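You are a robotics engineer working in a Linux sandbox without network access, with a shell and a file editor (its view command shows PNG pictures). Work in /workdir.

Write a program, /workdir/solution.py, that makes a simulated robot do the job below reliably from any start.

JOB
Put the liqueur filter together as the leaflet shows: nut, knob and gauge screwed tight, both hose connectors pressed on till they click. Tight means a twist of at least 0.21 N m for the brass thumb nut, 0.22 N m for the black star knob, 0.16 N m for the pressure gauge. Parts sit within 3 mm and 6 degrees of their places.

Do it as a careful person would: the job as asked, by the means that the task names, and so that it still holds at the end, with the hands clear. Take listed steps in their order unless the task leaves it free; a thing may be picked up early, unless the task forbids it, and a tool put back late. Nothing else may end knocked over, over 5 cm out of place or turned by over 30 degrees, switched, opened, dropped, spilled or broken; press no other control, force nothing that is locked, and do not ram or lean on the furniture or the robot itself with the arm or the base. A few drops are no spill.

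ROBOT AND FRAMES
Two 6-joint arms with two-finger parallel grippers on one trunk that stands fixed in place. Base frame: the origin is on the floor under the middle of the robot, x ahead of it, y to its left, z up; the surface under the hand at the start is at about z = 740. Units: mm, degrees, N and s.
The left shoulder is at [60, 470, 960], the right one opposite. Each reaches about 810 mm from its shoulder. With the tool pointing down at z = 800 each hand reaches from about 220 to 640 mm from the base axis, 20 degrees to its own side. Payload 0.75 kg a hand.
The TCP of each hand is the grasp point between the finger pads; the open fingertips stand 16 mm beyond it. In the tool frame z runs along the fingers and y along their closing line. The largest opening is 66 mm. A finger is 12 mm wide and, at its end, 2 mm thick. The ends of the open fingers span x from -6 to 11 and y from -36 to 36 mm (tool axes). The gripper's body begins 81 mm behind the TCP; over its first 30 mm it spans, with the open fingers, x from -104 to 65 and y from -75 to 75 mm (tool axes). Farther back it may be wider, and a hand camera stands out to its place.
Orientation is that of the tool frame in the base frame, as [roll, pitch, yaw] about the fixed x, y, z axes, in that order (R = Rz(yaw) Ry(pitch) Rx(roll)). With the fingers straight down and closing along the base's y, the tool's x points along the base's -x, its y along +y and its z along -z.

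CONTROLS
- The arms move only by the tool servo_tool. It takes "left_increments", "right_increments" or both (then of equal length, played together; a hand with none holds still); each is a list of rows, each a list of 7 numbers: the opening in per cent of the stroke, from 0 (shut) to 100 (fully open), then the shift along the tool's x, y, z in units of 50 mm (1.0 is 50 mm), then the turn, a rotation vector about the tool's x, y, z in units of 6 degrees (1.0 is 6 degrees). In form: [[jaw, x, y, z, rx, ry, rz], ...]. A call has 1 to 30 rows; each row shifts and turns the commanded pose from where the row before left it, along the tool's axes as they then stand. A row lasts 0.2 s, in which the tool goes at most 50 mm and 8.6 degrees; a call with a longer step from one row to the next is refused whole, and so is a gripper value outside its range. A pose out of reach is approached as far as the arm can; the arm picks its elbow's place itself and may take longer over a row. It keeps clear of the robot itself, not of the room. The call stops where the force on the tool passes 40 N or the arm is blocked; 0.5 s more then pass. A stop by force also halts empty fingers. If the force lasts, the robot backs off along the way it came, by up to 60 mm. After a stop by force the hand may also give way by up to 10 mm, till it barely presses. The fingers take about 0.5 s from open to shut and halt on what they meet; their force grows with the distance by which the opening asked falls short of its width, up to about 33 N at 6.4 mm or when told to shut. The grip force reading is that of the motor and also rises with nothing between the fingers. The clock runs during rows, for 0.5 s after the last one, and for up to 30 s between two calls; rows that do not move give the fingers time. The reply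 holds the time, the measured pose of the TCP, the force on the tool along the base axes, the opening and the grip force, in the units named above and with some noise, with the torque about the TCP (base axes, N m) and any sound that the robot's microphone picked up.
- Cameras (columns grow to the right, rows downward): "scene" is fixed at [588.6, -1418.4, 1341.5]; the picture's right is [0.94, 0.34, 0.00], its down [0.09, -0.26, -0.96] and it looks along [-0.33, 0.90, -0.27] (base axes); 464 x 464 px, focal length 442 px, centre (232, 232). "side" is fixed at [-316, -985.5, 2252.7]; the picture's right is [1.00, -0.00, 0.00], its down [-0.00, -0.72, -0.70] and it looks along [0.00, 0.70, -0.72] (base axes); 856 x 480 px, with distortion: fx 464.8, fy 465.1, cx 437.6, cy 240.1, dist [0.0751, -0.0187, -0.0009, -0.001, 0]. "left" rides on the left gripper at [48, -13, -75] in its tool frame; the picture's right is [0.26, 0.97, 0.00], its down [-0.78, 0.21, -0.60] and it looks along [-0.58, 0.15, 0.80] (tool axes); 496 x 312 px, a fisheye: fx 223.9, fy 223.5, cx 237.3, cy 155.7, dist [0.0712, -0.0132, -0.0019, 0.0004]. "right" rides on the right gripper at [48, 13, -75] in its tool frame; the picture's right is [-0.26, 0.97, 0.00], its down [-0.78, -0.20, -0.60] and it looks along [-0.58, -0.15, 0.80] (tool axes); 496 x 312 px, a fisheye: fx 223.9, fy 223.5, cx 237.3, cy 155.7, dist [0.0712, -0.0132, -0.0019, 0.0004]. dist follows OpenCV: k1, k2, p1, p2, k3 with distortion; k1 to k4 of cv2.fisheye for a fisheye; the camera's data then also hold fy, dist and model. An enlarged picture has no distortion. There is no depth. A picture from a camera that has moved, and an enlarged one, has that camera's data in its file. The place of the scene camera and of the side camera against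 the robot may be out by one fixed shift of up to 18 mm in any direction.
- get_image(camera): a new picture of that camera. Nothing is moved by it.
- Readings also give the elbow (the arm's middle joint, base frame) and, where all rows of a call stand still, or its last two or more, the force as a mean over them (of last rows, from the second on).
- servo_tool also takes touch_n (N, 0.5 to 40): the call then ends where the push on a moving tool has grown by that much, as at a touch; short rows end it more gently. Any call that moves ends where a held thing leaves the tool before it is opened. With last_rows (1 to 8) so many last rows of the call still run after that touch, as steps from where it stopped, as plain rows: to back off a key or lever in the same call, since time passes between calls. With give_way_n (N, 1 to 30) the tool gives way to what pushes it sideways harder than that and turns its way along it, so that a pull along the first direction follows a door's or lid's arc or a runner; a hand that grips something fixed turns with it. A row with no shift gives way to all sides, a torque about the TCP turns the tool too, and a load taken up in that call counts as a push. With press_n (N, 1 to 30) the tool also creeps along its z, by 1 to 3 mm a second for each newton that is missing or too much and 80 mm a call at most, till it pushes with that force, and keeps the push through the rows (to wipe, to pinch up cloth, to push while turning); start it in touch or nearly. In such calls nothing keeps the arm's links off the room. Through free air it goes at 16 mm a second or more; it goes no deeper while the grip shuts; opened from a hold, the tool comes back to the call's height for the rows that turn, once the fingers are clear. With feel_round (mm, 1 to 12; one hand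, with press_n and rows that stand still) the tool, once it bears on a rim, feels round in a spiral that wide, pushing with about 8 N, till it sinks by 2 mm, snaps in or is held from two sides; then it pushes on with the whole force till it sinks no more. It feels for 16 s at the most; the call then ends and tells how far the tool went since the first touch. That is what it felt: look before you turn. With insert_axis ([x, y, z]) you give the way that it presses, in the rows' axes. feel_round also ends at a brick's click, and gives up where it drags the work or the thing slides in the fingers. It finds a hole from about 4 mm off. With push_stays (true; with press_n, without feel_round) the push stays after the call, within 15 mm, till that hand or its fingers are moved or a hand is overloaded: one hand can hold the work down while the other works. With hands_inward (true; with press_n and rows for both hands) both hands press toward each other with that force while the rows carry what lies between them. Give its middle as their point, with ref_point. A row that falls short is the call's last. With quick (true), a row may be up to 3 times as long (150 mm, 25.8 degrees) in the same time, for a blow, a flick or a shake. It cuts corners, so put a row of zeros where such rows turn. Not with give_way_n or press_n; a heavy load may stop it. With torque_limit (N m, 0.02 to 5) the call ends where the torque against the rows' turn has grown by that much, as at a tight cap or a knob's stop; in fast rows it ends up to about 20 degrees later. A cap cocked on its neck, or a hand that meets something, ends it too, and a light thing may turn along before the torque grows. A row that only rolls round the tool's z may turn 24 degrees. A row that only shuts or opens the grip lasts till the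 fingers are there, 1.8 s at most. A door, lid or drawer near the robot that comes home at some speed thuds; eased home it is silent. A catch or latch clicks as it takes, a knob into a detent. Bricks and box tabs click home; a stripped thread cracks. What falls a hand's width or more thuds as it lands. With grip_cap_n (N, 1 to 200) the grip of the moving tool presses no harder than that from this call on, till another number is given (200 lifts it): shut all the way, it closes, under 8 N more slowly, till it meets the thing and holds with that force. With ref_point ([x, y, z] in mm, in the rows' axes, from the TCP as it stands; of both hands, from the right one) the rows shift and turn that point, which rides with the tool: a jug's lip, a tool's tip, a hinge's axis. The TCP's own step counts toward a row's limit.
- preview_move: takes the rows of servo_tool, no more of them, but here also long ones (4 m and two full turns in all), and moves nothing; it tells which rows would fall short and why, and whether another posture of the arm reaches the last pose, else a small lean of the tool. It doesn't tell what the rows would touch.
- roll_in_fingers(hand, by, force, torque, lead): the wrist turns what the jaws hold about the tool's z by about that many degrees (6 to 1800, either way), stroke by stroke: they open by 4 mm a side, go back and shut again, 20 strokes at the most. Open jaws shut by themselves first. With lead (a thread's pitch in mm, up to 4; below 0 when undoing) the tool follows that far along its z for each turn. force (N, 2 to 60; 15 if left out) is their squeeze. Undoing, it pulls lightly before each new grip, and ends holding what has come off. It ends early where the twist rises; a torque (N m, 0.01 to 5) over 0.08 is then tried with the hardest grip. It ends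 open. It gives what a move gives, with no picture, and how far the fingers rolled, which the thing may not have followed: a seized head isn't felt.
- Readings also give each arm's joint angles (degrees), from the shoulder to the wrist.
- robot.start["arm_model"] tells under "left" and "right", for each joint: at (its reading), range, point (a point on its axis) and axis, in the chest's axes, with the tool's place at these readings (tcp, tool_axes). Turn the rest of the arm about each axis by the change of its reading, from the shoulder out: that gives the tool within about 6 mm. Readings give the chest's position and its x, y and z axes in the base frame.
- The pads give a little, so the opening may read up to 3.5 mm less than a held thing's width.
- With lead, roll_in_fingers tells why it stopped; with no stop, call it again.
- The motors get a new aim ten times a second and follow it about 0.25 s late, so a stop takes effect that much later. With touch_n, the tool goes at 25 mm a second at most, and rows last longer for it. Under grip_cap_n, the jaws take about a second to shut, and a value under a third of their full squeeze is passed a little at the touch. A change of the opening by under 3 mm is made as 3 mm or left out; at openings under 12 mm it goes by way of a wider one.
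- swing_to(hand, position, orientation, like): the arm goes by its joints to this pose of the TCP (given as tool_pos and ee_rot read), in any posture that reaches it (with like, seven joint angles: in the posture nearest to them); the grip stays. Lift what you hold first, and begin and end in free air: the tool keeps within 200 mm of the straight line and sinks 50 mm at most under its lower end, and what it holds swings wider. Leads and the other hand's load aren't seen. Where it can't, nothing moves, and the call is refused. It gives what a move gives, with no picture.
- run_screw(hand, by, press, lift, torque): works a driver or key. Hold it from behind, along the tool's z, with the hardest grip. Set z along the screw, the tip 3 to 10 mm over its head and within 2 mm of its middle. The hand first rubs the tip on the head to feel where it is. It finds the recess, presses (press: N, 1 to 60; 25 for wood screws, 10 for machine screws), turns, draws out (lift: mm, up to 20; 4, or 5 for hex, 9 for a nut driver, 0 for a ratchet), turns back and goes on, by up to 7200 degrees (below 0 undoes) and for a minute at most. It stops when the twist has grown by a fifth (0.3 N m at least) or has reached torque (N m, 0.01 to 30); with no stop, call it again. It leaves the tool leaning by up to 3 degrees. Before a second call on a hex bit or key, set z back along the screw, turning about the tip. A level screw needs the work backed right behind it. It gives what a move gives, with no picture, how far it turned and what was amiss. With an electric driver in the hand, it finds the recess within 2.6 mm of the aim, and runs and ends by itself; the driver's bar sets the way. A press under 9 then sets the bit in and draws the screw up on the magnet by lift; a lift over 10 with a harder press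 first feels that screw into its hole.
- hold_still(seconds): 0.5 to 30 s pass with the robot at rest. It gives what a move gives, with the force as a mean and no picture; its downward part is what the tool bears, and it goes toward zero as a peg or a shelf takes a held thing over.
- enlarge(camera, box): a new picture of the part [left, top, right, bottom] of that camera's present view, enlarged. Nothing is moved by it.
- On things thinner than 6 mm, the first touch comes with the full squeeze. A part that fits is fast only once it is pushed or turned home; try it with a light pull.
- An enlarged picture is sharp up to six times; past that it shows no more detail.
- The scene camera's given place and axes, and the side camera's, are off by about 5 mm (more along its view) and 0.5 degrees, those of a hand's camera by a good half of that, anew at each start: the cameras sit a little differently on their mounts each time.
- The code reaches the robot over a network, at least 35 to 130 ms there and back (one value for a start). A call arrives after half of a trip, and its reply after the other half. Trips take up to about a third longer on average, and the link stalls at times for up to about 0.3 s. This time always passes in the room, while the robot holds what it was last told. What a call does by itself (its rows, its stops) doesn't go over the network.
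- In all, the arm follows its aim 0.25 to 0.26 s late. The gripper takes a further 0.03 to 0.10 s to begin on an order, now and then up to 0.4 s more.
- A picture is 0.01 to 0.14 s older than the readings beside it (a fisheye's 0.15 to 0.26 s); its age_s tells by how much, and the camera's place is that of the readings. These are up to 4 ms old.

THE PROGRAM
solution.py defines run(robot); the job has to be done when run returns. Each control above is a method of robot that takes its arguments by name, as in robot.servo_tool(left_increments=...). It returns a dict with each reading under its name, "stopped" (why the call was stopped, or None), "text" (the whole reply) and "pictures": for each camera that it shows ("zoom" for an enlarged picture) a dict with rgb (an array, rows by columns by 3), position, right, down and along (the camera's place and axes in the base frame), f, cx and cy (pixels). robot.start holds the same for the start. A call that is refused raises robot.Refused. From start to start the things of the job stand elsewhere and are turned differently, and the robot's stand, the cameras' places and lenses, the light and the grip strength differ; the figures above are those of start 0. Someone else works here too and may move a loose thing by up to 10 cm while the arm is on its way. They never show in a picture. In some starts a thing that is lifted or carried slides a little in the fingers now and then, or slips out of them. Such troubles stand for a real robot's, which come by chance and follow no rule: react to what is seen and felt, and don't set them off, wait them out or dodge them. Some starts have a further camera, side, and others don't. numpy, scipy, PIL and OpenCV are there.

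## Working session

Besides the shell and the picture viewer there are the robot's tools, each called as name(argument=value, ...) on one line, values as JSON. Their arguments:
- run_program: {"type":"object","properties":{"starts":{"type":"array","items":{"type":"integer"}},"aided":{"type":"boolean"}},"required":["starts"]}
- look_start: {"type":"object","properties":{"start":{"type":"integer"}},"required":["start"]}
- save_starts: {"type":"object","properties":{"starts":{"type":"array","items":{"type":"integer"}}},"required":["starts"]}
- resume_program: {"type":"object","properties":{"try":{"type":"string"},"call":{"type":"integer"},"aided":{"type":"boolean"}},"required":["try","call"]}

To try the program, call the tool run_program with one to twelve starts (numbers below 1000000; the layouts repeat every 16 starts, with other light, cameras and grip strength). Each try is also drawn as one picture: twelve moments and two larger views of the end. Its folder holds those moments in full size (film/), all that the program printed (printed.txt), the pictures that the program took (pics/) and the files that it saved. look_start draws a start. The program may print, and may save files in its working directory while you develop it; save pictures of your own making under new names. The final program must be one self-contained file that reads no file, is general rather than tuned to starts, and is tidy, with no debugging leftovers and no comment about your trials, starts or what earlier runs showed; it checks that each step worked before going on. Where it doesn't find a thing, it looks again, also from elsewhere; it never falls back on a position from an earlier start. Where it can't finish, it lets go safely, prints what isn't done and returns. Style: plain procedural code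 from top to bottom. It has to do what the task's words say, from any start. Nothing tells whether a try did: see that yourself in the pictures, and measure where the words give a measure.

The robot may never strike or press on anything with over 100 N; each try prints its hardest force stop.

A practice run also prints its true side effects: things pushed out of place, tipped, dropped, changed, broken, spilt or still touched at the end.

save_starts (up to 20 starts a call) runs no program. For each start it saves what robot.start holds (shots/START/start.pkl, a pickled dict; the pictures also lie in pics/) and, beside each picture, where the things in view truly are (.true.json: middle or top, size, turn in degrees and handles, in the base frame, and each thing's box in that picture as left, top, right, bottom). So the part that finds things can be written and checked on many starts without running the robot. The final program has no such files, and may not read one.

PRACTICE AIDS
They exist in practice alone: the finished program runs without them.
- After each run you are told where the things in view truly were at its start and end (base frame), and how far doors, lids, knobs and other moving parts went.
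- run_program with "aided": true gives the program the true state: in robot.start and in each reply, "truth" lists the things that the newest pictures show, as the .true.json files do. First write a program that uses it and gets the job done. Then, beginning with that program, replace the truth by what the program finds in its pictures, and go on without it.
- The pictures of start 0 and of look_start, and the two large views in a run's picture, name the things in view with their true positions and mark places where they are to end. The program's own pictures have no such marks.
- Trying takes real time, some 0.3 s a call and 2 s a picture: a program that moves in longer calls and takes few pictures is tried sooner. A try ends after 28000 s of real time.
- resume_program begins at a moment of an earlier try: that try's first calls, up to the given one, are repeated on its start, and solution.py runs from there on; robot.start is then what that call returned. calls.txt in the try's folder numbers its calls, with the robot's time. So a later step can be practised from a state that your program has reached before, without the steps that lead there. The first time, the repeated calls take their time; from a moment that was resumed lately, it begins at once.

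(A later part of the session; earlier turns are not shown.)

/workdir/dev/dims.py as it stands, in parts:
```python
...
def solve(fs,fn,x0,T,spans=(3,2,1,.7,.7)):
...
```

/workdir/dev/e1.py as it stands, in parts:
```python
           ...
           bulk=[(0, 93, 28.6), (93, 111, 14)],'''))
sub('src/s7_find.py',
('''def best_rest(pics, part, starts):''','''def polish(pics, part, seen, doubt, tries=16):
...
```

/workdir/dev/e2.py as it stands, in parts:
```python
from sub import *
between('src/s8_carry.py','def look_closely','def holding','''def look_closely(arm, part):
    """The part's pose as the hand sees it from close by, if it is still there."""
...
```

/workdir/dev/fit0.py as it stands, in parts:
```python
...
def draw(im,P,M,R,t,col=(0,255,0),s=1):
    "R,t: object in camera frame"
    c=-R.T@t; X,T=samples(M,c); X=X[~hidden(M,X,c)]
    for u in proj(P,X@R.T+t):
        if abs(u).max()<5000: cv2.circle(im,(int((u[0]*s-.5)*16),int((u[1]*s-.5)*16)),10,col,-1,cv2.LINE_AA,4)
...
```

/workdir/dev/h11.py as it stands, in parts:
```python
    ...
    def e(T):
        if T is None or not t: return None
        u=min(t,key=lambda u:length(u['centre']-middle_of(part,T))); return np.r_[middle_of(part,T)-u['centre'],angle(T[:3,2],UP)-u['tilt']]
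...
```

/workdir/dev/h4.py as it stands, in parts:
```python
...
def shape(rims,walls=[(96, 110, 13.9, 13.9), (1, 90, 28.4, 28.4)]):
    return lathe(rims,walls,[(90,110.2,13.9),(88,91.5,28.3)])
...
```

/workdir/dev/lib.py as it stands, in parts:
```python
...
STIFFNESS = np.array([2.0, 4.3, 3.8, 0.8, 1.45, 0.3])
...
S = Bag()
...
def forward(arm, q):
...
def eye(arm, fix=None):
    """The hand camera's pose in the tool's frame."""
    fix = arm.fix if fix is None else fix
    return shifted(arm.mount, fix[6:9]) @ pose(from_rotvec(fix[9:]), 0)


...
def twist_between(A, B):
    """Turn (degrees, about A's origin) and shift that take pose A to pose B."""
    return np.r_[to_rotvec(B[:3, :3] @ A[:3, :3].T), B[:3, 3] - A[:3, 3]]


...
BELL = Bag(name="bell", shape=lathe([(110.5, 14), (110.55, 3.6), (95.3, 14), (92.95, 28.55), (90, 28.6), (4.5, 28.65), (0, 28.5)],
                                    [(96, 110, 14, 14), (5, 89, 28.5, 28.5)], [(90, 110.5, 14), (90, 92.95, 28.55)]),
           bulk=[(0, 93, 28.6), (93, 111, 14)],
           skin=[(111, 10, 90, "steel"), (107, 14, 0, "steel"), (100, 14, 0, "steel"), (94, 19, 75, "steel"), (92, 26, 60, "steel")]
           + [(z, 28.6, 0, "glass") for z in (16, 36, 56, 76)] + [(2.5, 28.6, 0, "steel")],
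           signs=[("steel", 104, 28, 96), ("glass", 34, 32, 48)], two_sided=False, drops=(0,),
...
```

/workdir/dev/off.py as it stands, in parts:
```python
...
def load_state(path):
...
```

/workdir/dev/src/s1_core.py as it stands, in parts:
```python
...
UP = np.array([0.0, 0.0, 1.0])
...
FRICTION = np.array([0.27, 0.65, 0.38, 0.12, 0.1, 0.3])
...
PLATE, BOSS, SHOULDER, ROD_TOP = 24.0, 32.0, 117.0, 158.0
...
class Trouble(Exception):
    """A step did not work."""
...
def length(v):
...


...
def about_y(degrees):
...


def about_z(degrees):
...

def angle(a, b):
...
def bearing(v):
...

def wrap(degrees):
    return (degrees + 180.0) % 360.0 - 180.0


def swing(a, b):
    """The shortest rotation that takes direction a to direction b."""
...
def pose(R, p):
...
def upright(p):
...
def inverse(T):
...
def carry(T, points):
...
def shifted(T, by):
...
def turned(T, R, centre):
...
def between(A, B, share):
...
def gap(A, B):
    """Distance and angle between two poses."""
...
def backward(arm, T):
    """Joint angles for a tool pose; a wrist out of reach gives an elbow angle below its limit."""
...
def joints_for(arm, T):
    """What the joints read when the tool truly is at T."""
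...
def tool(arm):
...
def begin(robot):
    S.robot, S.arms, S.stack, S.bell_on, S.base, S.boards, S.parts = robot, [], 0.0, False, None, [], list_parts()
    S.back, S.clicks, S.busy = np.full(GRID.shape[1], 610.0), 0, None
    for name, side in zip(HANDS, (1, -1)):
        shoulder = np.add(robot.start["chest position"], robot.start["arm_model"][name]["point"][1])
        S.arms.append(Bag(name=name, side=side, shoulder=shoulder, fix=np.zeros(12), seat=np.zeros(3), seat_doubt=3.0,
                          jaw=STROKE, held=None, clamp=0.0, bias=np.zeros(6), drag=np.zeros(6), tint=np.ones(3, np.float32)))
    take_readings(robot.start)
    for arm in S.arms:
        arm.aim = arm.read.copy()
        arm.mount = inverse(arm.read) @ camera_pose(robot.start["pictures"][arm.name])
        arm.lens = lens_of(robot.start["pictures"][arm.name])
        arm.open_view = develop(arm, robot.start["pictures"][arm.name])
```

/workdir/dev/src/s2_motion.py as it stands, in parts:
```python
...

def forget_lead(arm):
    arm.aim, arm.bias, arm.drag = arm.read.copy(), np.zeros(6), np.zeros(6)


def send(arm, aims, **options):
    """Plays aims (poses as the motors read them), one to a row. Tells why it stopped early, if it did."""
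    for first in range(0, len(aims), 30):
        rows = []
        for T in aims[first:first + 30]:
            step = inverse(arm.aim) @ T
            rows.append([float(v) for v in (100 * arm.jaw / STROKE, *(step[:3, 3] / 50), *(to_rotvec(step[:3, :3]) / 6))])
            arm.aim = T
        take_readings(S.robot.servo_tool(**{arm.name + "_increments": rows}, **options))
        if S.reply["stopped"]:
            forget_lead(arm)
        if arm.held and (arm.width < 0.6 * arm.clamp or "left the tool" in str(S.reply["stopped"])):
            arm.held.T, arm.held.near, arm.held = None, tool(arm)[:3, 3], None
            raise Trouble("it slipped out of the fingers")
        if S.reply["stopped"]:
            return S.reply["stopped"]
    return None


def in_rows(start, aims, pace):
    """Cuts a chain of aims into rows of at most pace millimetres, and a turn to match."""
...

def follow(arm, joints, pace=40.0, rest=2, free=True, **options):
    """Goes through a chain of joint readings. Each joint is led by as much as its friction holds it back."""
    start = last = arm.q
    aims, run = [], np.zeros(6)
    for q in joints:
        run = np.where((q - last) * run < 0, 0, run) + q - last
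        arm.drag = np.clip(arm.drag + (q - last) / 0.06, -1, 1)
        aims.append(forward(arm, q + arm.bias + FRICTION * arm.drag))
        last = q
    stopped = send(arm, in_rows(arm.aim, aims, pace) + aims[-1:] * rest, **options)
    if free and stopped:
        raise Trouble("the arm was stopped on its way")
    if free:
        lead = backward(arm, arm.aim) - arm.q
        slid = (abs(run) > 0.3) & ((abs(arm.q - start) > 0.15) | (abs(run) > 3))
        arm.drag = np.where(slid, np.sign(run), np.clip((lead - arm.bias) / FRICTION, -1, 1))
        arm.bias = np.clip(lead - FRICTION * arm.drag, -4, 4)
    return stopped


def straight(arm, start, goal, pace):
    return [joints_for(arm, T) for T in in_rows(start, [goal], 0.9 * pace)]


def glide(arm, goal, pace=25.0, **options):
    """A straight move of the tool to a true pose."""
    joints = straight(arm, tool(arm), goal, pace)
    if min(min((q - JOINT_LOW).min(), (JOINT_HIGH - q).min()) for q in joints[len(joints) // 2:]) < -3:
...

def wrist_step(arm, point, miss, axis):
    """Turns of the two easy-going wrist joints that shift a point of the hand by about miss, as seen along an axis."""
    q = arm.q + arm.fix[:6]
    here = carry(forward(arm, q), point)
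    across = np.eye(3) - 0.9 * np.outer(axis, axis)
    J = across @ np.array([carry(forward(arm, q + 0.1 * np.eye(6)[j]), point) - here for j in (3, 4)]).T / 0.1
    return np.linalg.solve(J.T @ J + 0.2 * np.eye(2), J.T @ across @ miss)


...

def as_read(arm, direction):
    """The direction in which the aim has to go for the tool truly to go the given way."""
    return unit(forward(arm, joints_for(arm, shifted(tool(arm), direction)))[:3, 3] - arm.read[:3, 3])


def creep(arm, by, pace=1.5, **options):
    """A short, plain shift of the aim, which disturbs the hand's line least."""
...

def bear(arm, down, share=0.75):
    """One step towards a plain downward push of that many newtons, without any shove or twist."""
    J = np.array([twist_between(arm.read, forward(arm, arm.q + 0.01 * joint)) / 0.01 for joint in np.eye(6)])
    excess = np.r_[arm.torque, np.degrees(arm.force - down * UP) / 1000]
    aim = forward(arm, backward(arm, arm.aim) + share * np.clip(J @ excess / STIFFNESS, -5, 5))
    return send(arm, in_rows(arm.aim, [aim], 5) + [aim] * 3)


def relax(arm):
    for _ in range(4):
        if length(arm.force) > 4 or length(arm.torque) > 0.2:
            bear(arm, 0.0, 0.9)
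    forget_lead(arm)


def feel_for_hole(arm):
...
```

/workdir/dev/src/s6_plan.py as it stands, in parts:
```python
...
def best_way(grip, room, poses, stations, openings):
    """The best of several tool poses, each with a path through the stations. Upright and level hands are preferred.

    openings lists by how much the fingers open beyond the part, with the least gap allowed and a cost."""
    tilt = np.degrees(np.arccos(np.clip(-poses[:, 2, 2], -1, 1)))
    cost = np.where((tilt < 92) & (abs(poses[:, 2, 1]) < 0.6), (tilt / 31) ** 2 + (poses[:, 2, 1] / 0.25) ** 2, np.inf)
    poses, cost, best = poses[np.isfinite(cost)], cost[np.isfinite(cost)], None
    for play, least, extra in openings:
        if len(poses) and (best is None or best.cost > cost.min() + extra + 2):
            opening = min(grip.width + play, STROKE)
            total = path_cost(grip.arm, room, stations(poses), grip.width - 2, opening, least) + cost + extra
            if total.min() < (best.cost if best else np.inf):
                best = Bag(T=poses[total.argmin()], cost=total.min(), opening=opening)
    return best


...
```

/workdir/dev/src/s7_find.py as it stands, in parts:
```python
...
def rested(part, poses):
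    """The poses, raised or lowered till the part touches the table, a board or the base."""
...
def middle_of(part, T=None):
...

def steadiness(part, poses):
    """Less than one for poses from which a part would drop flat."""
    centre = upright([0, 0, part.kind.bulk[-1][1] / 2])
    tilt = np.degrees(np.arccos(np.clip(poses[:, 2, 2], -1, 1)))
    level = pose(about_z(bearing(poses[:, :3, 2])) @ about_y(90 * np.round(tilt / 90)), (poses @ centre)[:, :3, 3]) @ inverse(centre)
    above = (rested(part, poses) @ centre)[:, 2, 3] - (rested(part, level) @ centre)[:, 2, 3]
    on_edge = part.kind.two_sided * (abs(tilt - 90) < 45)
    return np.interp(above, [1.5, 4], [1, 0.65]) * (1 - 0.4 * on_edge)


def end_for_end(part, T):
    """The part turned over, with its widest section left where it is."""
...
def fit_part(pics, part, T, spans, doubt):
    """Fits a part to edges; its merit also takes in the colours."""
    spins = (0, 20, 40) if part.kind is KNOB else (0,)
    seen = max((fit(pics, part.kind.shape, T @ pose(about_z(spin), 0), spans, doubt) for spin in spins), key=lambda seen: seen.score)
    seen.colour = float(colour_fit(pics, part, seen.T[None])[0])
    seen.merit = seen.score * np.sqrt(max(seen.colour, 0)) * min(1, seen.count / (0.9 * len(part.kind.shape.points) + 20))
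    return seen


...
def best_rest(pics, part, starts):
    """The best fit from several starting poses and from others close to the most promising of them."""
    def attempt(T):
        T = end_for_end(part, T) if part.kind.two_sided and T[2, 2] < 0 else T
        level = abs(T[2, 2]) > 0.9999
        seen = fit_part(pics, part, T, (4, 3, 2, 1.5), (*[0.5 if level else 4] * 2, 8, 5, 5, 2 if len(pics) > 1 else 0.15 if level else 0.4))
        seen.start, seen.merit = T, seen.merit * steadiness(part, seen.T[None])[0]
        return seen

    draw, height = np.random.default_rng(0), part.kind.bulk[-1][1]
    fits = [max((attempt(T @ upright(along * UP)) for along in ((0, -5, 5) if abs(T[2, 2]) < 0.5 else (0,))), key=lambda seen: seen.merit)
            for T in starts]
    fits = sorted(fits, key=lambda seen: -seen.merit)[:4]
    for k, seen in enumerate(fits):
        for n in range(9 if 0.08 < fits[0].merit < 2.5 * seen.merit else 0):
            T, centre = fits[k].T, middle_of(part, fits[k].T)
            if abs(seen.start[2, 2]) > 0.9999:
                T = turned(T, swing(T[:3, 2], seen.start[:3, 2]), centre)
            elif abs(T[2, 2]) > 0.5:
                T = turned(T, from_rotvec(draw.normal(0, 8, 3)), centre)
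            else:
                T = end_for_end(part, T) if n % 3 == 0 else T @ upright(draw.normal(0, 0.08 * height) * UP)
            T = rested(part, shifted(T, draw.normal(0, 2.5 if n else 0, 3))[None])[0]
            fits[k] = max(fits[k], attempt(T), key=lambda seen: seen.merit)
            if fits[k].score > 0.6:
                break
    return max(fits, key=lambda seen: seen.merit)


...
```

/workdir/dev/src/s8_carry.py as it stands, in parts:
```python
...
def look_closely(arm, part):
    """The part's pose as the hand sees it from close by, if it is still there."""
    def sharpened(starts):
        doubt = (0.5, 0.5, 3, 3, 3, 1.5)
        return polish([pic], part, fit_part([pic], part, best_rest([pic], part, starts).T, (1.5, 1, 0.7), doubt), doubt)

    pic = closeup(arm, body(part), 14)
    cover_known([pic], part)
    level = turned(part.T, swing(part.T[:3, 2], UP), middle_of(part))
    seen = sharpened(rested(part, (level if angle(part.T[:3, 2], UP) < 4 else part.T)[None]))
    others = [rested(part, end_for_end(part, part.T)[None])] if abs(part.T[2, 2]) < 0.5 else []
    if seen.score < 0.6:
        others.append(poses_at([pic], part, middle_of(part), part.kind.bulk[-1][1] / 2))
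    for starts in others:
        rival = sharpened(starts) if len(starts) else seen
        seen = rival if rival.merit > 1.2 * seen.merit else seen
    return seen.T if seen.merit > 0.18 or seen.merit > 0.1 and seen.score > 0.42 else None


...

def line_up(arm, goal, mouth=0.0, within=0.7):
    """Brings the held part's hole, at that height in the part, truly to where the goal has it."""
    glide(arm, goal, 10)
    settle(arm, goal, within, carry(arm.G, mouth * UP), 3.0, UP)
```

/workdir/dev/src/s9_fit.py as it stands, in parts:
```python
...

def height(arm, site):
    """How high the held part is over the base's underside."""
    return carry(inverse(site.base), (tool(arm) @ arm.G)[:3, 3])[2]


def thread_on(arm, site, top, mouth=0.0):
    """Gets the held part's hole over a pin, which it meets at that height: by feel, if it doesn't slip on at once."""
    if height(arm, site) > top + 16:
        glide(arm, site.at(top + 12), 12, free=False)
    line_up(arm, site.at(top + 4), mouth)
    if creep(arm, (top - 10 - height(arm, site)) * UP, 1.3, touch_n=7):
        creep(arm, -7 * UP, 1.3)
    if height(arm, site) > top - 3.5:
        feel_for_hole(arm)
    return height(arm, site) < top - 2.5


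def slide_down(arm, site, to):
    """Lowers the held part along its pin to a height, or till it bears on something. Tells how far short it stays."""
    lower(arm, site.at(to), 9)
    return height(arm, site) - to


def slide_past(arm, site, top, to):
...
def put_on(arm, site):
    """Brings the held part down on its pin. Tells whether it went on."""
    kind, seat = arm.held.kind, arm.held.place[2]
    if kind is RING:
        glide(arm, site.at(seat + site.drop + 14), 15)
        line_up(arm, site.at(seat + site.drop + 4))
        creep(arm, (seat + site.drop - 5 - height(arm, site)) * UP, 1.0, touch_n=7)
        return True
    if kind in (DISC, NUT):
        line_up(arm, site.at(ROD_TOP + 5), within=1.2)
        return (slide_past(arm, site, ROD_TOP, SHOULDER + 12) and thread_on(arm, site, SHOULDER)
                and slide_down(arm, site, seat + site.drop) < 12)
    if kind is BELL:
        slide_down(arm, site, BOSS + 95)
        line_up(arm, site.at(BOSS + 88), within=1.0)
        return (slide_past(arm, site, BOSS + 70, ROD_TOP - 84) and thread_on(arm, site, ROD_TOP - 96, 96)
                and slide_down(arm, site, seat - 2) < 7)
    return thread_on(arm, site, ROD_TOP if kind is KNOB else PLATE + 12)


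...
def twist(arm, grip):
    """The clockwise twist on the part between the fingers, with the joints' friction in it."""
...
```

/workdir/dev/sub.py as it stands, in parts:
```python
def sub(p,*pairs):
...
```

```bash
cd /workdir; awk '/STATE on10/{p=1} p' runs/029_start58/log.txt | cut -c1-130 | sed 's/<fit_in//; s/row [0-9]* ([a-z]* hand)://' | head -60
```

```text
STATE on10 call 579
TURN left 8 381.0 618.0
  580 838s r travel<park<take_turn r20 T[155.7 586.1 271.2] F[ 2. -0.  1.] Tz0.01 w46.4  
  581 842s l travel<reach_round<screw r17 T[ 13.4  11.3 230.4] F[-4.  4. -2.] Tz0.04 w52.1  
BASE (array([469.7,  81.2, 740.7]), np.float64(178.1), array([-0.,  0.])) ([471.0, 82.0, 819.0], 179.0)
  583 844s l glide<reach_round<screw r5 T[  1.8  -3.  191.1] F[ 5. -5.  0.] Tz-0.05 w52.1  
PIN black star knob m0.47 s0.73 (array([-0. , -0.8,  4.7]), np.float64(0.3)) err[-1.2  0.  -0.8] tilt 0.3/0 true on base [  0.   0
  585 846s l glide<reach_round<screw r8 T[  0.1  -1.7 176.6] F[ 1. -0.  1.] Tz0.03 w52.1  
  586 849s l turn<screw r11 T[ -1.8   2.6 173.9] F[-5.  5. -1.] Tz0.01 w52.1  
  587 850s l settle<screw r3 T[ -1.    2.8 164.1] F[ 5. -6.  0.] Tz0.03 w52.1  
  588 851s l settle<screw r3 T[ -0.6   1.9 178. ] F[ 5. -5.  0.] Tz-0.03 w52.1  
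  589 852s l settle<screw r3 T[  0.2   0.4 174.1] F[-5.  5. -1.] Tz-0.04 w52.1  
  590 854s l set_jaw<screw r3 T[ -0.2   0.6 173.9] F[-1. -0.  5.] Tz-0.03 w36.7  
  591 856s l creep<screw r3 T[ -0.1   0.6 173.8] F[-2.  0.  8.] Tz0.00 w36.7  
  593 865s l turn<screw r40 T[ -1.4  -1.1 173.3] F[-7.  6.  0.] Tz-0.08 w36.7  
TWIST 0.09 q6 0.08 hand -160.4 T [-0.04  0.09  0.08] F [-7.2  5.5  0. ] 
  594 866s l set_jaw<screw r3 T[ -2.2  -0.7 175. ] F[-3.  3. -0.] Tz0.01 w45.6  
  595 867s l creep<screw r3 T[ -1.9  -0.6 177.5] F[-4.  5. -1.] Tz0.05 w45.6  
  597 875s l turn<screw r33 T[ -2.1   2.5 177.4] F[-4.  4. -1.] Tz0.01 w45.6  
  598 876s l settle<screw r3 T[ -1.2   1.6 166.9] F[ 5. -5. -0.] Tz0.06 w45.6  
  599 877s l settle<screw r3 T[ -0.7   1.9 177.6] F[ 6. -6.  0.] Tz0.04 w45.6  
  600 879s l settle<screw r3 T[ -0.1   0.9 173.9] F[-4.  5. -1.] Tz-0.03 w45.6  
  601 880s l set_jaw<screw r3 T[  0.2   1.1 173.8] F[-3.  3.  1.] Tz-0.05 w36.7  
  602 881s l creep<screw r3 T[ -0.    1.2 173.8] F[0. 0. 5.] Tz-0.01 w36.7  
  603 883s l turn<screw r40 T[  0.8   0.5 173.4] F[ 1. -0.  1.] Tz0.15 w36.7  the torque grew by the amou
  604 884s l turn<tighten<screw r1 T[  0.7   0.4 173.4] F[ 4. -7.  3.] Tz-0.06 w36.7  
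TWIST 0.07 q6 0.06 hand 57.8 T [ 0.   -0.02  0.06] F [ 4.3 -6.8  2.8] yaw -24 z 901 base 179
  606 884s l turn<tighten<screw r1 T[  0.7   0.4 173.4] F[ 6. -5.  2.] Tz-0.09 w36.7  
TWIST 0.08 q6 0.08 hand 56.0 T [-0.06 -0.03  0.08] F [ 5.5 -5.2  1.9] yaw -26 z 901 base 179
  608 885s l turn<tighten<screw r1 T[  0.8   0.5 173.4] F[ 1.  0. -0.] Tz-0.12 w36.7  
TWIST 0.04 q6 0.10 hand 54.3 T [-0.22 -0.36  0.07] F [ 1.   0.2 -0.5] yaw -27 z 901 base 179
  610 886s l turn<tighten<screw r1 T[  0.8   0.4 173.4] F[-0. -0.  0.] Tz-0.10 w36.7  
TWIST 0.02 q6 0.08 hand 52.3 T [-0.2  -0.34  0.05] F [-0.3 -0.1  0.1] yaw -29 z 900 base 179
  612 887s l turn<tighten<screw r1 T[  0.8   0.4 173.4] F[ 0. -0. -2.] Tz-0.14 w36.5  
TWIST 0.05 q6 0.11 hand 50.4 T [-0.24 -0.36  0.08] F [ 0.  -0.2 -1.6] yaw -31 z 900 base 179
  614 888s l turn<tighten<screw r1 T[  1.    0.5 173.4] F[ 1. -1. -3.] Tz-0.10 w36.5  
TWIST 0.02 q6 0.07 hand 48.4 T [-0.21 -0.32  0.05] F [ 0.7 -0.6 -2.8] yaw -33 z 900 base 179
  616 889s l turn<tighten<screw r1 T[  0.9   0.5 173.3] F[ 5. -4.  2.] Tz-0.10 w36.5  
TWIST 0.04 q6 0.08 hand 46.5 T [-0.24 -0.22  0.06] F [ 4.6 -4.4  2.1] yaw -34 z 900 base 179
  618 890s l turn<tighten<screw r1 T[  1.1   0.6 173.3] F[ 1. -1. -4.] Tz-0.15 w36.2  
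TWIST 0.07 q6 0.12 hand 44.7 T [-0.23 -0.31  0.1 ] F [ 1.2 -0.8 -4.5] yaw -36 z 900 base 179
  620 890s l turn<tighten<screw r1 T[  1.1   0.5 173.3] F[-2.  2. -4.] Tz-0.12 w36.2  
TWIST 0.02 q6 0.09 hand 42.9 T [-0.31 -0.33  0.06] F [-2.   1.5 -3.8] yaw -37 z 900 base 179
  622 891s l turn<tighten<screw r1 T[  1.2   0.5 173.4] F[-1.  2. -4.] Tz-0.09 w36.2  
TWIST 0.01 q6 0.06 hand 40.9 T [-0.29 -0.28  0.04] F [-1.3  1.8 -4.1] yaw -39 z 900 base 179
  624 892s l turn<tighten<screw r1 T[  1.1   0.5 173.4] F[-2.  2. -4.] Tz-0.14 w36.2  
TWIST 0.04 q6 0.11 hand 39.1 T [-0.31 -0.32  0.08] F [-1.5  2.  -4.3] yaw -41 z 900 base 179
  626 893s l turn<tighten<screw r1 T[  1.1   0.5 173.5] F[ 1. -1. -2.] Tz-0.14 w36.2  
TWIST 0.06 q6 0.11 hand 37.1 T [-0.31 -0.25  0.09] F [ 1.3 -0.9 -2.3] yaw -42 z 900 base 179
  628 894s l turn<tighten<screw r1 T[  1.1   0.4 173.5] F[-1.  3. -3.] Tz-0.15 w36.2  
TWIST 0.05 q6 0.12 hand 35.3 T [-0.36 -0.3   0.09] F [-0.9  3.3 -3. ] yaw -44 z 900 base 179
  630 895s l turn<tighten<screw r1 T[  1.1   0.4 173.6] F[ 3. -2. -3.] Tz-0.16 w36.2  
TWIST 0.07 q6 0.13 hand 33.5 T [-0.33 -0.29  0.1 ] F [ 2.7 -2.  -2.7] yaw -46 z 900 base 179
  632 896s l turn<tighten<screw r1 T[  1.1   0.4 173.6] F[ 1.  1. -3.] Tz-0.15 w36.2  
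TWIST 0.05 q6 0.12 hand 31.6 T [-0.36 -0.32  0.09] F [ 0.6  0.6 -2.8] yaw -47 z 900 base 179
  634 896s l turn<tighten<screw r1 T[  1.1   0.4 173.6] F[ 1. -0. -2.] Tz-0.14 w36.2  
TWIST 0.04 q6 0.11 hand 29.5 T [-0.36 -0.31  0.08] F [ 1.4 -0.1 -1.5] yaw -49 z 900 base 179
  636 897s l turn<tighten<screw r1 T[  1.1   0.4 173.6] F[ 1.  0. -2.] Tz-0.13 w36.2  
TWIST 0.03 q6 0.10 hand 27.6 T [-0.43 -0.29  0.07] F [ 1.   0.5 -1.5] yaw -51 z 900 base 179
  638 898s l turn<tighten<screw r1 T[  1.1   0.4 173.6] F[ 1.  0. -2.] Tz-0.16 w36.2  
```

```bash
cd /workdir/dev && cat > i2.py <<'E'
from off import *
for run in ('019_start32','019_start33','025_start32','025_start35'):
    J=pickle.load(open(f'../runs/{run}/joints.pkl','rb'))
    for arm in ('left','right'):
        L=[j for j in J if j['arm']==arm]; est=[[] for _ in range(6)]
        last=None
        for j in L:
            dq=j['q']-j['q0']; lead0=j['a0']-j['q0']; lead=j['aims'][-1]-j['q']
            free=not j['stop'] and not j['o'] and ('settle' in j['chain'] or 'line_up' in j['chain'] or 'glide' in j['chain'] or 'travel' in j['chain'])
            if last is not None and free and abs(dq).max()<12:
                for k in range(6):
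                    if abs(last[k])>0.15 and abs(dq[k])>0.15 and last[k]*dq[k]<0: est[k].append((lead[k]-lead0[k])/2*np.sign(dq[k]))
            if free:
                d=np.where(abs(dq)>0.15,dq,0) 
                mono=np.array([abs(j['aims'][:,k]-j['a0'][k]).max()<=abs(j['aims'][-1,k]-j['a0'][k])+0.05 for k in range(6)])
                last=np.where(mono,d,0)
            else: last=None
        print(run,arm,len(L),[f'{len(e)}:{np.median(e):.2f}±{np.std(e):.2f}' if e else '-' for e in est])
        print('   q2',np.round(est[1],2),'q3',np.round(est[2],2))
E
python3 i2.py
```

```text
019_start32 left 10 ['-', '-', '-', '-', '-', '-']
   q2 [] q3 []
019_start32 right 135 ['-', '-', '-', '-', '-', '-']
   q2 [] q3 []
019_start33 left 10 ['-', '-', '-', '-', '-', '-']
   q2 [] q3 []
019_start33 right 135 ['-', '-', '-', '-', '-', '-']
   q2 [] q3 []
025_start32 left 144 ['5:0.22±0.09', '-', '5:0.53±0.22', '9:-0.01±0.08', '4:-0.03±0.20', '9:0.19±0.08']
   q2 [] q3 [0.72 0.7  0.53 0.18 0.27]
025_start32 right 58 ['4:0.19±0.09', '1:0.73±0.00', '4:0.36±0.04', '4:0.09±0.07', '5:-0.07±0.07', '4:0.28±0.08']
   q2 [0.73] q3 [0.33 0.38 0.4  0.29]
025_start35 left 182 ['-', '1:0.83±0.00', '1:0.42±0.00', '7:-0.07±0.11', '13:-0.06±0.14', '5:0.16±0.31']
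   q2 [0.83] q3 [0.42]
025_start35 right 110 ['11:0.22±0.09', '4:0.76±0.04', '3:-0.09±0.28', '8:0.05±0.07', '5:-0.09±0.16', '2:0.25±0.21']
   q2 [0.8  0.81 0.73 0.71] q3 [ 0.5  -0.09 -0.09]
```

```bash
cd /workdir/dev && cat > i3.py <<'E'
from off import *
load_state('029_start59/state_on11.pkl')
for run in ('019_start32','019_start33','025_start32','025_start35'):
    J=pickle.load(open(f'../runs/{run}/joints.pkl','rb'))
    for arm in S.arms:
        L=[j for j in J if j['arm']==arm.name]
        if len(L)<30: continue
        rows=[]
        for j in L:
            if j['stop'] or j['o'] or not any(w in j['chain'] for w in ('settle','line_up','glide','travel')) or 'slide' in j['chain']: continue
            dq=j['q']-j['q0']; lead=j['aims'][-1]-j['q']; T=forward(arm,j['q'])
            Jm=np.array([twist_between(T,forward(arm,j['q']+0.01*e))/0.01 for e in np.eye(6)])
            f=-Jm@np.r_[j['T'],np.degrees(j['F'])/1000]/STIFFNESS
            A=np.vstack([j['a0'],j['aims']]); d=np.diff(A,axis=0)
            mono=np.array([(d[:,k]*np.sign(dq[k])>-0.02).all() and abs(dq[k])>0.3 for k in range(6)])
            rows.append((np.where(mono,np.sign(dq),0),f,lead,j['q']))
        if not rows: continue
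        s,f,lead,q=map(np.array,zip(*rows))
        print(run,arm.name,len(s))
        for k in range(6):
            o=''
            for sg in (1,-1):
                m=s[:,k]==sg
                if m.sum(): o+=f' {sg:+d}: n{m.sum():2d} f {f[m,k].mean():+.2f}±{f[m,k].std():.2f} lead {lead[m,k].mean():+.2f}±{lead[m,k].std():.2f} |'
            b=lead[:,k]-f[:,k]
            print('  q%d'%(k+1),o,f'bias {b.mean():+.2f}±{b.std():.2f} step sd {np.median(abs(np.diff(b))):.2f}')
E
python3 i3.py
```

```text
019_start32 right 12
  q1  +1: n 6 f +0.16±0.12 lead +0.28±0.21 | -1: n 6 f -0.17±0.18 lead -0.13±0.31 | bias +0.08±0.28 step sd 0.12
  q2  +1: n 7 f -0.14±0.05 lead +0.44±0.16 | -1: n 5 f -0.02±0.03 lead -0.46±0.28 | bias +0.16±0.54 step sd 1.05
  q3  +1: n 5 f +0.20±0.06 lead -0.08±0.21 | -1: n 7 f -0.35±0.04 lead -0.69±0.29 | bias -0.32±0.28 step sd 0.32
  q4  +1: n 5 f +0.02±0.13 lead -0.44±0.52 | -1: n 5 f -0.03±0.08 lead -0.37±0.39 | bias -0.32±0.42 step sd 0.22
  q5  +1: n 5 f -0.75±0.18 lead +0.06±0.28 | -1: n 7 f +0.09±0.46 lead +0.06±0.19 | bias +0.32±0.59 step sd 1.07
  q6  +1: n 8 f +0.09±0.09 lead +0.34±0.27 | -1: n 4 f -0.14±0.08 lead +0.29±0.43 | bias +0.31±0.37 step sd 0.28
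019_start33 right 12
  q1  +1: n 6 f +0.09±0.08 lead +0.08±0.06 | -1: n 6 f -0.00±0.05 lead -0.15±0.19 | bias -0.07±0.18 step sd 0.30
  q2  +1: n 6 f -0.02±0.07 lead -0.15±0.57 | -1: n 6 f -0.00±0.03 lead -0.69±0.38 | bias -0.41±0.57 step sd 0.72
  q3  +1: n 7 f +0.20±0.06 lead +0.42±0.20 | -1: n 5 f -0.19±0.13 lead +0.07±0.99 | bias +0.23±0.60 step sd 0.49
  q4  +1: n 5 f -0.01±0.10 lead +0.30±0.44 | -1: n 6 f -0.01±0.12 lead +0.75±0.26 | bias +0.53±0.37 step sd 0.36
  q5  +1: n 6 f -0.17±0.30 lead -0.19±0.19 | -1: n 6 f +0.24±0.31 lead -0.22±0.17 | bias -0.24±0.46 step sd 0.65
  q6  +1: n 8 f +0.08±0.09 lead -0.00±0.38 | -1: n 4 f -0.10±0.07 lead -0.28±0.33 | bias -0.11±0.33 step sd 0.24
025_start32 left 66
  q1  +1: n11 f -0.02±0.09 lead +0.16±0.27 | -1: n17 f -0.00±0.09 lead -0.24±0.30 | bias -0.11±0.32 step sd 0.16
  q2  +1: n22 f -0.01±0.12 lead +0.10±0.41 | -1: n17 f -0.07±0.13 lead -0.83±0.53 | bias -0.25±0.65 step sd 0.37
  q3  +1: n19 f +0.17±0.08 lead +0.41±0.64 | -1: n21 f -0.25±0.11 lead -0.45±0.64 | bias +0.01±0.59 step sd 0.30
  q4  +1: n26 f +0.00±0.09 lead -0.31±0.45 | -1: n17 f +0.06±0.10 lead -0.35±0.52 | bias -0.29±0.47 step sd 0.22
  q5  +1: n20 f -0.30±0.38 lead -0.15±0.29 | -1: n24 f +0.12±0.33 lead -0.30±0.52 | bias -0.17±0.53 step sd 0.47
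  q6  +1: n26 f +0.12±0.08 lead +0.23±0.32 | -1: n15 f -0.08±0.09 lead -0.05±0.33 | bias +0.03±0.32 step sd 0.17
025_start32 right 46
  q1  +1: n15 f +0.03±0.16 lead +0.39±0.42 | -1: n17 f -0.07±0.18 lead +0.16±0.49 | bias +0.41±0.44 step sd 0.26
  q2  +1: n19 f -0.03±0.10 lead +0.11±0.29 | -1: n18 f -0.06±0.11 lead -0.71±0.84 | bias -0.27±0.66 step sd 0.39
  q3  +1: n17 f +0.20±0.07 lead +0.29±0.74 | -1: n15 f -0.26±0.09 lead -0.40±0.61 | bias +0.00±0.65 step sd 0.36
  q4  +1: n24 f -0.02±0.13 lead +0.33±1.54 | -1: n16 f -0.01±0.10 lead +1.26±1.89 | bias +0.74±1.68 step sd 0.29
  q5  +1: n20 f -0.23±0.49 lead +0.06±0.46 | -1: n20 f +0.06±0.41 lead -0.21±0.28 | bias +0.05±0.56 step sd 0.60
  q6  +1: n21 f +0.07±0.07 lead -0.33±1.40 | -1: n21 f -0.06±0.10 lead -0.78±1.65 | bias -0.60±1.50 step sd 0.50
025_start35 left 64
  q1  +1: n12 f -0.01±0.17 lead +0.15±0.17 | -1: n11 f -0.03±0.09 lead -0.50±0.16 | bias -0.13±0.29 step sd 0.20
  q2  +1: n22 f -0.06±0.06 lead -0.74±0.29 | -1: n10 f -0.03±0.09 lead -1.21±0.77 | bias -1.03±0.58 step sd 0.21
  q3  +1: n 9 f +0.24±0.04 lead -0.14±0.32 | -1: n28 f -0.27±0.08 lead -0.96±0.41 | bias -0.71±0.43 step sd 0.29
  q4  +1: n25 f -0.02±0.08 lead +1.09±0.46 | -1: n20 f -0.00±0.10 lead +0.81±0.37 | bias +0.93±0.41 step sd 0.27
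  q5  +1: n26 f -0.45±0.25 lead +0.01±0.41 | -1: n18 f +0.10±0.39 lead -0.03±0.20 | bias +0.17±0.46 step sd 0.30
  q6  +1: n19 f +0.08±0.09 lead -0.13±0.40 | -1: n21 f -0.05±0.09 lead -0.68±0.26 | bias -0.40±0.35 step sd 0.27
025_start35 right 66
  q1  +1: n22 f -0.03±0.22 lead +1.00±0.77 | -1: n24 f -0.05±0.19 lead +0.34±0.70 | bias +0.87±0.91 step sd 0.22
  q2  +1: n23 f -0.05±0.10 lead +0.22±0.25 | -1: n26 f -0.06±0.10 lead -1.08±0.51 | bias -0.23±0.71 step sd 0.30
  q3  +1: n22 f +0.22±0.09 lead +0.53±0.32 | -1: n20 f -0.31±0.09 lead -0.54±0.48 | bias +0.04±0.58 step sd 0.31
  q4  +1: n28 f +0.08±0.14 lead +0.53±0.87 | -1: n20 f +0.05±0.17 lead +0.61±0.81 | bias +0.51±0.78 step sd 0.22
  q5  +1: n26 f -0.05±0.54 lead -0.12±0.28 | -1: n26 f -0.02±0.52 lead -0.26±0.23 | bias -0.07±0.56 step sd 0.44
  q6  +1: n28 f +0.11±0.08 lead +0.36±0.37 | -1: n28 f -0.10±0.08 lead -0.26±0.39 | bias +0.07±0.44 step sd 0.25
```

```bash
cd /workdir/dev && cp -r src src_029b && cat sub.py g3.py && python3 - <<'E'
from sub import *
sub('src/s7_find.py',
('''def steadiness(part, poses):
    """Less than one for poses from which a part would drop flat."""
    centre = upright([0, 0, part.kind.bulk[-1][1] / 2])
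    tilt = np.degrees(np.arccos(np.clip(poses[:, 2, 2], -1, 1)))
    level = pose(about_z(bearing(poses[:, :3, 2])) @ about_y(90 * np.round(tilt / 90)), (poses @ centre)[:, :3, 3]) @ inverse(centre)
    above = (rested(part, poses) @ centre)[:, 2, 3] - (rested(part, level) @ centre)[:, 2, 3]
    on_edge = part.kind.two_sided * (abs(tilt - 90) < 45)
''','''def levelled(part, poses):
    """The nearest poses in which the part stands or lies flat."""
    R = about_z(bearing(poses[:, :3, 2])) @ about_y(90 * np.round(tilt_of(poses) / 90))
    return rested(part, pose(R, middle_of(part, poses)) @ upright(-part.kind.bulk[-1][1] / 2 * UP))


def steadiness(part, poses):
    """Less than one for poses from which a part would drop flat."""
    above = middle_of(part, rested(part, poses))[:, 2] - middle_of(part, levelled(part, poses))[:, 2]
    on_edge = part.kind.two_sided * (abs(tilt_of(poses) - 90) < 45)
'''),
('''    seen.merit = seen.score * np.sqrt(max(seen.colour, 0)) * min(1, seen.count / (0.9 * len(part.kind.shape.points) + 20))
''','''    seen.edges = seen.score * min(1, seen.count / (0.9 * len(part.kind.shape.points) + 20))
    seen.merit = seen.edges * np.sqrt(max(seen.colour, 0))
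'''),
('''        level = abs(T[2, 2]) > 0.9999
''','''        level = abs(T[2, 2]) > 0.9999 or abs(T[2, 2]) < 0.0001
'''),
('''            T = rested(part, shifted(T, draw.normal(0, 2.5 if n else 0, 3))[None])[0]
''','''            T = shifted(T, draw.normal(0, 2.5 if n else 0, 3))[None]
            T = (levelled if part.kind is BELL and n % 4 < 3 else rested)(part, T)[0]
'''))
sub('src/s1_core.py',('''def wrap(degrees):''','''def tilt_of(T):
    return np.degrees(np.arccos(np.clip(T[..., 2, 2], -1, 1)))


def wrap(degrees):'''))
sub('src/s6_plan.py',("tilt = np.degrees(np.arccos(np.clip(-poses[:, 2, 2], -1, 1)))","tilt = 180 - tilt_of(poses)"))
sub('src/s8_carry.py',
('''    level = turned(part.T, swing(part.T[:3, 2], UP), middle_of(part))
    seen = sharpened(rested(part, (level if angle(part.T[:3, 2], UP) < 4 else part.T)[None]))
    others = [rested(part, end_for_end(part, part.T)[None])] if abs(part.T[2, 2]) < 0.5 else []
''','''    level = levelled(part, part.T[None])
    known = level if angle(part.T[:3, 2], level[0, :3, 2]) < (7 if part.kind is BELL else 4) else rested(part, part.T[None])
    seen = sharpened(known)
    others = [rested(part, end_for_end(part, known[0])[None])] if abs(part.T[2, 2]) < 0.5 else []
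'''))
E
python3 build.py; python3 h11.py; cat > h12.py <<'E'
import pickle,numpy as np,sys
np.set_printoptions(suppress=True,precision=0,linewidth=200)
R=pickle.load(open('/workdir/dev/look2.pkl','rb'))
for f,name,arm,dist,fits,ok,far in R:
    b=fits[0]
    for r in fits[1:]:
        if r[2]>1.2*b[2]: b=r
    if f[:2]=='59' and 'red' in name: continue
    if not ok or b[2]<0.2 or b[3] is not None and (abs(b[3][3])>2.5 or np.linalg.norm(b[3][:3])>12):
        print(f,name[:10],round(dist),ok,far and round(far),[(round(s,2),round(c,2),round(float(m),2),None if e is None else e.round().astype(int).tolist(),round(a)) for s,c,m,e,a in fits])
E
python3 h12.py
```

```text
def sub(p,*pairs):
    p='/workdir/dev/'+p; s=open(p).read()
    for a,b in pairs:
        assert a in s,a
        s=s.replace(a,b)
    open(p,'w').write(s)
def between(p,a,b,new):
    p='/workdir/dev/'+p; s=open(p).read(); i=s.index(a); j=s.index(b,i) if b else len(s)
    open(p,'w').write(s[:i]+new+s[j:])
from off import *
import glob,time
def attempt(f,k,above):
    p,d=load_o(f); part=S.parts[k]; lib.closeup=lambda *a:p; R=[]
    f0=lib.fit_part
    def fp(*a): R.append(f0(*a)); return R[-1]
    lib.fit_part=fp; t=time.time(); T=see_on_pin(p.arm,part,np.arange(part.place[2],part.place[2]+above+5,4)); lib.fit_part=f0
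    b=max(R,key=lambda s:s.merit); c=[t for t in d['truth'] if t['name']==part.name]
    print(f[8:],part.name,'OK ' if T is not None else 'no ','m%.2f s%.2f c%.2f n%d'%(b.merit,b.score,b.colour,b.count),(carry(inverse(S.base),b.T[:3,3])-part.place).round(1),round(angle(b.T[:3,2],UP),1),'t%.1f'%(time.time()-t))
r='../runs/028_start32/o%s.p'
for n,k,a in (('0399_pin',8,4),('0479_pin',8,0),('0516_pin',9,0),('0547_pin',10,4),('0615_pin',10,0),('0642_pin',11,4),('0818_pin',11,0),('0850_pin',12,4),('0866_pin',12,0),('0904_pin',13,4),('0925_pin',13,0)): attempt(r%n,k,a)
print('absent')
for n,ks in (('0478_base',(9,10,11,12,13)),('0515_base',(10,11,12,13)),('0614_base',(11,12,13)),('0640_base',(12,13)),('0817_base',(12,13)),('0865_base',(13,)),('0479_pin',(9,10)),('0516_pin',(10,)),('0642_pin',(13,)),('0615_pin',(12,))):
    for k in ks: attempt(r%n,k,4)
fs=sorted(glob.glob('../runs/027_start32/o*_pin.p'))
for j,f in enumerate(fs[1:9]): attempt(f,j+1,0)
49/o0223 yellow fil 71 False 61 [(0.02, 0.0, 0.0, [13, 59, 0, 0], 0), (0.12, 0.27, 0.05, [12, 52, 12, 36], 36)]
52/o0732 clear filt 116 True 17 [(0.23, 0.22, 0.06, [-7, -8, -1, 0], 2), (0.62, 0.44, 0.19, [0, 4, -1, 0], 178), (0.12, 0.36, 0.04, [-8, -22, 21, 0], 44)]
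52/o0789 clear filt 29 True 8 [(0.42, 0.39, 0.16, [0, 7, -2, 0], 3), (0.26, 0.53, 0.1, [-12, -15, 1, 0], 176), (0.39, 0.41, 0.13, [-1, 4, -2, 4], 2)]
52/o0836 clear filt 32 True 8 [(0.3, 0.45, 0.11, [-10, -13, -4, 1], 176), (0.42, 0.41, 0.14, [-1, 4, -3, 3], 0), (0.35, 0.37, 0.13, [1, 9, -4, 5], 2)]
52/o0908 clear filt 102 True 16 [(0.56, 0.49, 0.18, [-2, 2, -1, 0], 180), (0.54, 0.47, 0.18, [-2, 2, -1, 0], 180), (0.55, 0.49, 0.18, [-2, 2, -1, 0], 180)]
52/o0916 clear filt 103 True 16 [(0.56, 0.5, 0.19, [-2, 2, 0, 0], 180), (0.56, 0.5, 0.19, [-2, 2, 0, 0], 180), (0.57, 0.49, 0.19, [-2, 2, -1, 0], 180)]
52/o0937 clear filt 103 True 15 [(0.54, 0.48, 0.18, [-2, 2, 0, 0], 180), (0.54, 0.48, 0.18, [-2, 2, -1, 0], 180), (0.23, 0.26, 0.07, [-9, -11, 0, 3], 3)]
52/o0945 clear filt 102 True 15 [(0.55, 0.5, 0.19, [-2, 2, 0, 0], 180), (0.54, 0.5, 0.18, [-2, 2, 0, 0], 180), (0.12, 0.36, 0.04, [-2, -10, 2, 2], 24)]
52/o0953 clear filt 103 True 16 [(0.59, 0.48, 0.19, [-2, 2, 0, 0], 177), (0.57, 0.48, 0.19, [-2, 2, 0, 0], 177), (0.56, 0.47, 0.18, [-1, 1, 1, 0], 177)]
52/o0966 clear filt 113 True 16 [(0.28, 0.26, 0.08, [-12, -16, -1, 1], 3), (0.6, 0.5, 0.2, [-2, 2, 0, 0], 177), (0.14, 0.3, 0.04, [-1, -12, 1, 0], 17)]
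52/o0982 clear filt 113 True 15 [(0.56, 0.48, 0.18, [-2, 2, 0, 0], 180), (0.55, 0.48, 0.18, [-2, 2, 0, 0], 180), (0.56, 0.48, 0.18, [-2, 2, 0, 0], 180)]
52/o0990 clear filt 110 True 16 [(0.55, 0.48, 0.18, [-2, 1, 0, 0], 180), (0.54, 0.48, 0.18, [-2, 2, -1, 0], 180), (0.48, 0.21, 0.11, [-4, -2, -1, 0], 180)]
52/o1011 clear filt 109 True 16 [(0.58, 0.47, 0.18, [-2, 1, 0, 0], 180), (0.55, 0.48, 0.18, [-2, 2, 0, 0], 180), (0.58, 0.47, 0.18, [-2, 1, 0, 0], 180)]
52/o1019 clear filt 108 True 15 [(0.27, 0.3, 0.09, [-10, -12, -1, 1], 0), (0.54, 0.45, 0.17, [-1, 1, 1, 0], 180), (0.1, 0.47, 0.04, [0, -6, 2, 3], 23)]
52/o1027 clear filt 107 True 16 [(0.59, 0.47, 0.18, [-2, 2, 0, 0], 177), (0.57, 0.46, 0.18, [-2, 2, 0, 0], 177), (0.59, 0.47, 0.18, [-2, 2, 0, 0], 177)]
56/o0205 blue space 32 False 65 [(0.02, 0.0, 0.0, [33, -57, 6, 16], 0)]
59/o0684 clear filt 77 False 6 [(0.38, 0.2, 0.14, [5, -1, -2, 1], 1), (0.38, 0.2, 0.14, [5, 0, -2, 1], 1), (0.42, 0.23, 0.17, [5, 1, -3, 2], 1)]
59/o1070 pressure g 79 False 140 [(0.16, 0.54, 0.11, [131, -32, -2, 83], 4), (0.12, 0.25, 0.05, [136, -45, -8, 56], 178), (0.15, 0.69, 0.1, [131, -29, -3, 63], 19)]
62/o0524 clear filt 112 True 5 [(0.17, 0.22, 0.06, [3, -8, 3, -1], 2), (0.46, 0.32, 0.16, [-4, 9, -1, -1], 179), (0.14, 0.37, 0.05, [-4, 12, 3, 3], 3)]
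62/o0588 clear filt 113 True 14 [(0.59, 0.35, 0.18, [3, -4, -1, 1], 177), (0.58, 0.35, 0.17, [3, -4, -1, 1], 177), (0.08, 0.38, 0.03, [-2, 0, 2, 3], 4)]
62/o1055 blue hose  64 True 5 [(0.61, 0.56, 0.46, [3, -4, -1, -5], 4), (0.73, 0.57, 0.55, [3, -4, -2, 1], 2)]
```

```bash
cd /workdir/dev && python3 - <<'E'
from sub import *
sub('src/s8_carry.py',("seen.merit > 0.1 and seen.score > 0.42 else None","seen.merit > 0.1 and seen.score > 0.36 else None"))
sub('src/s1_core.py',("bias=np.zeros(6), drag=np.zeros(6), tint","bias=np.zeros(6), friction=FRICTION, tint"))
between('src/s2_motion.py','def forget_lead','def send','''def forget_lead(arm):
    arm.aim, arm.bias = arm.read.copy(), np.zeros(6)


def lead_of(arm):
    """By how much each joint's aim is ahead of the joint."""
    return wrap(backward(arm, arm.aim) - arm.q)


''')
between('src/s2_motion.py','def follow','def straight','''def follow(arm, joints, pace=40.0, rest=2, free=True, **options):
    """Goes through a chain of joint readings. Each joint is led by as much as its friction holds it back.

    A move through free air also teaches how far the joints sag (bias) and, where they turn back, their friction."""
    start, last, before = arm.q, arm.q, lead_of(arm)
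    drag = was = np.clip((before - arm.bias) / arm.friction, -1, 1)
    aims, run = [], np.zeros(6)
    for q in joints:
        run = np.where((q - last) * run < 0, 0, run) + q - last
        drag = np.clip(drag + (q - last) / 0.06, -1, 1)
        aims.append(forward(arm, q + arm.bias + arm.friction * drag))
        last = q
    stopped = send(arm, in_rows(arm.aim, aims, pace) + aims[-1:] * rest, **options)
    if free and stopped:
        raise Trouble("the arm was stopped on its way")
    if free:
        lead, way = lead_of(arm), np.sign(run)
        slid = (abs(run) > 0.3) & ((abs(arm.q - start) > 0.15) | (abs(run) > 3))
        turned_back = (way * (arm.q - start) > 0.15) & (was * way < -0.9) & (abs(arm.q - start).max() < 8) & (np.arange(6) < 3)
        felt = np.clip(way * (lead - before) / 2, 0.3 * FRICTION, 1.5 * FRICTION)
        arm.friction = np.where(turned_back, (arm.friction + felt) / 2, arm.friction)
        drag = np.where(slid | turned_back, way, np.clip((lead - arm.bias) / arm.friction, -1, 1))
        arm.bias = np.clip(lead - arm.friction * drag, -4, 4)
    return stopped


''')
between('src/s2_motion.py','def wrist_step','def as_read','''def steer(arm, point, target, within, axis=UP, tries=4):
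    """Brings a point of the hand onto the line through a target, by the two easy-going wrist joints alone."""
    across = np.eye(3) - 0.9 * np.outer(axis, axis)
    for _ in range(tries):
        q = arm.q + arm.fix[:6]
        here = carry(forward(arm, q), point)
        miss = np.cross(np.cross(axis, target - here), axis)
        if length(miss) < within:
            return
        J = across @ np.array([carry(forward(arm, q + 0.1 * np.eye(6)[j]), point) - here for j in (3, 4)]).T / 0.1
        aim = backward(arm, arm.aim)
        aim[3:5] += 0.85 * np.linalg.solve(J.T @ J + 0.2 * np.eye(2), J.T @ miss)
        send(arm, [forward(arm, aim)] * 2)


def settle(arm, goal, within, high=2.0, axis=None):
    """Brings the fingertips to their goal: by the whole arm while far off, then across an axis by the wrist."""
    tips, axis = [0, 0, 10], goal[:3, 2] if axis is None else axis
    for _ in range(3):
        miss = carry(goal, tips) - carry(tool(arm), tips)
        if abs(miss @ axis) > high or length(np.cross(miss, axis)) > 3.0 or gap(goal, tool(arm))[1] > 1.8:
            follow(arm, [joints_for(arm, goal)])
    steer(arm, tips, carry(goal, tips), within, axis)


''')
between('src/s2_motion.py','def bear','def relax','''def give(arm, force, torque=(0, 0, 0)):
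    """By how many degrees the joints give way to a force and a torque on the tool."""
    J = np.array([twist_between(arm.read, forward(arm, arm.q + 0.01 * joint)) / 0.01 for joint in np.eye(6)])
    return J @ np.r_[torque, np.degrees(force) / 1000] / STIFFNESS


def bear(arm, down, share=0.75):
    """One step towards a plain downward push of that many newtons, without any shove or twist."""
    aim = forward(arm, backward(arm, arm.aim) + share * np.clip(give(arm, arm.force - down * UP, arm.torque), -5, 5))
    return send(arm, in_rows(arm.aim, [aim], 5) + [aim] * 3)


''')
between('src/s8_carry.py','def line_up',None,'''def height(arm, site):
    """How high the held part is over the base's underside."""
    return carry(inverse(site.base), (tool(arm) @ arm.G)[:3, 3])[2]


def astray(arm, site, mouth=0.0):
    """How far the held part's hole, at that height in the part, is beside the line of its pin."""
    return length(carry(inverse(site.base) @ tool(arm) @ arm.G, mouth * UP)[:2] - arm.held.place[:2])


def line_up(arm, site, z, mouth=0.0, within=0.7):
    """Comes down to a height with the held part's hole on the line of its pin.

    A shoulder that turns back sticks for a while and throws the hand off, so the last steps only go down."""
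    point = carry(arm.G, mouth * UP)
    if height(arm, site) > z + 12 or astray(arm, site, mouth) > 4:
        glide(arm, site.at(z + 7), 10, free=False)
    steer(arm, point, carry(site.at(z), point), 2.0, tries=2)
    for _ in range(4):
        if height(arm, site) > z + 1.2:
            creep(arm, max(z - height(arm, site), -7) * UP)
    steer(arm, point, carry(site.at(z), point), within)
''')
between('src/s9_fit.py','def height','def slide_down','''def thread_on(arm, site, top, mouth=0.0):
    """Gets the held part's hole over a pin, which it meets at that height: by feel, if it doesn't slip on at once."""
    line_up(arm, site, top + 3.5, mouth)
    if creep(arm, (top - 10 - height(arm, site)) * UP, 1.3, touch_n=7):
        creep(arm, -7 * UP, 1.3)
    if height(arm, site) > top - 3.5 and astray(arm, site, mouth) < 4:
        feel_for_hole(arm)
    return height(arm, site) < top - 2.5 and astray(arm, site, mouth) < 4.5


''')
sub('src/s9_fit.py',
('''        glide(arm, site.at(seat + site.drop + 14), 15)
        line_up(arm, site.at(seat + site.drop + 4))
''','''        glide(arm, site.at(seat + site.drop + 14), 15)
        line_up(arm, site, seat + site.drop + 4)
'''),
("line_up(arm, site.at(ROD_TOP + 5), within=1.2)","line_up(arm, site, ROD_TOP + 4, within=1.2)"),
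("line_up(arm, site.at(BOSS + 88), within=1.0)","line_up(arm, site, BOSS + 86, within=1.0)"),
)
E
grep -n "drag\|settle(" src/*.py devhooks.py t_common.py
```

```text
src/s2_motion.py:47:    drag = was = np.clip((before - arm.bias) / arm.friction, -1, 1)
src/s2_motion.py:51:        drag = np.clip(drag + (q - last) / 0.06, -1, 1)
src/s2_motion.py:52:        aims.append(forward(arm, q + arm.bias + arm.friction * drag))
src/s2_motion.py:63:        drag = np.where(slid | turned_back, way, np.clip((lead - arm.bias) / arm.friction, -1, 1))
src/s2_motion.py:64:        arm.bias = np.clip(lead - arm.friction * drag, -4, 4)
src/s2_motion.py:95:def settle(arm, goal, within, high=2.0, axis=None):
src/s8_carry.py:121:    settle(arm, goal, 1.0, high=1.2)
src/s8_carry.py:196:            settle(arm, shifted(way.T, 5 * UP), 1.5)
src/s9_fit.py:126:    settle(arm, shifted(end, 13 * side), 1.5, high=1.0, axis=UP)
src/s9_fit.py:226:        settle(arm, around(seat, grip.G, np.array([plan.first + run_left()]))[0], 1.0)
src/s9_fit.py:255:    settle(arm, nearest_turn(T, grip.G, tool(arm)), 1.0)
```

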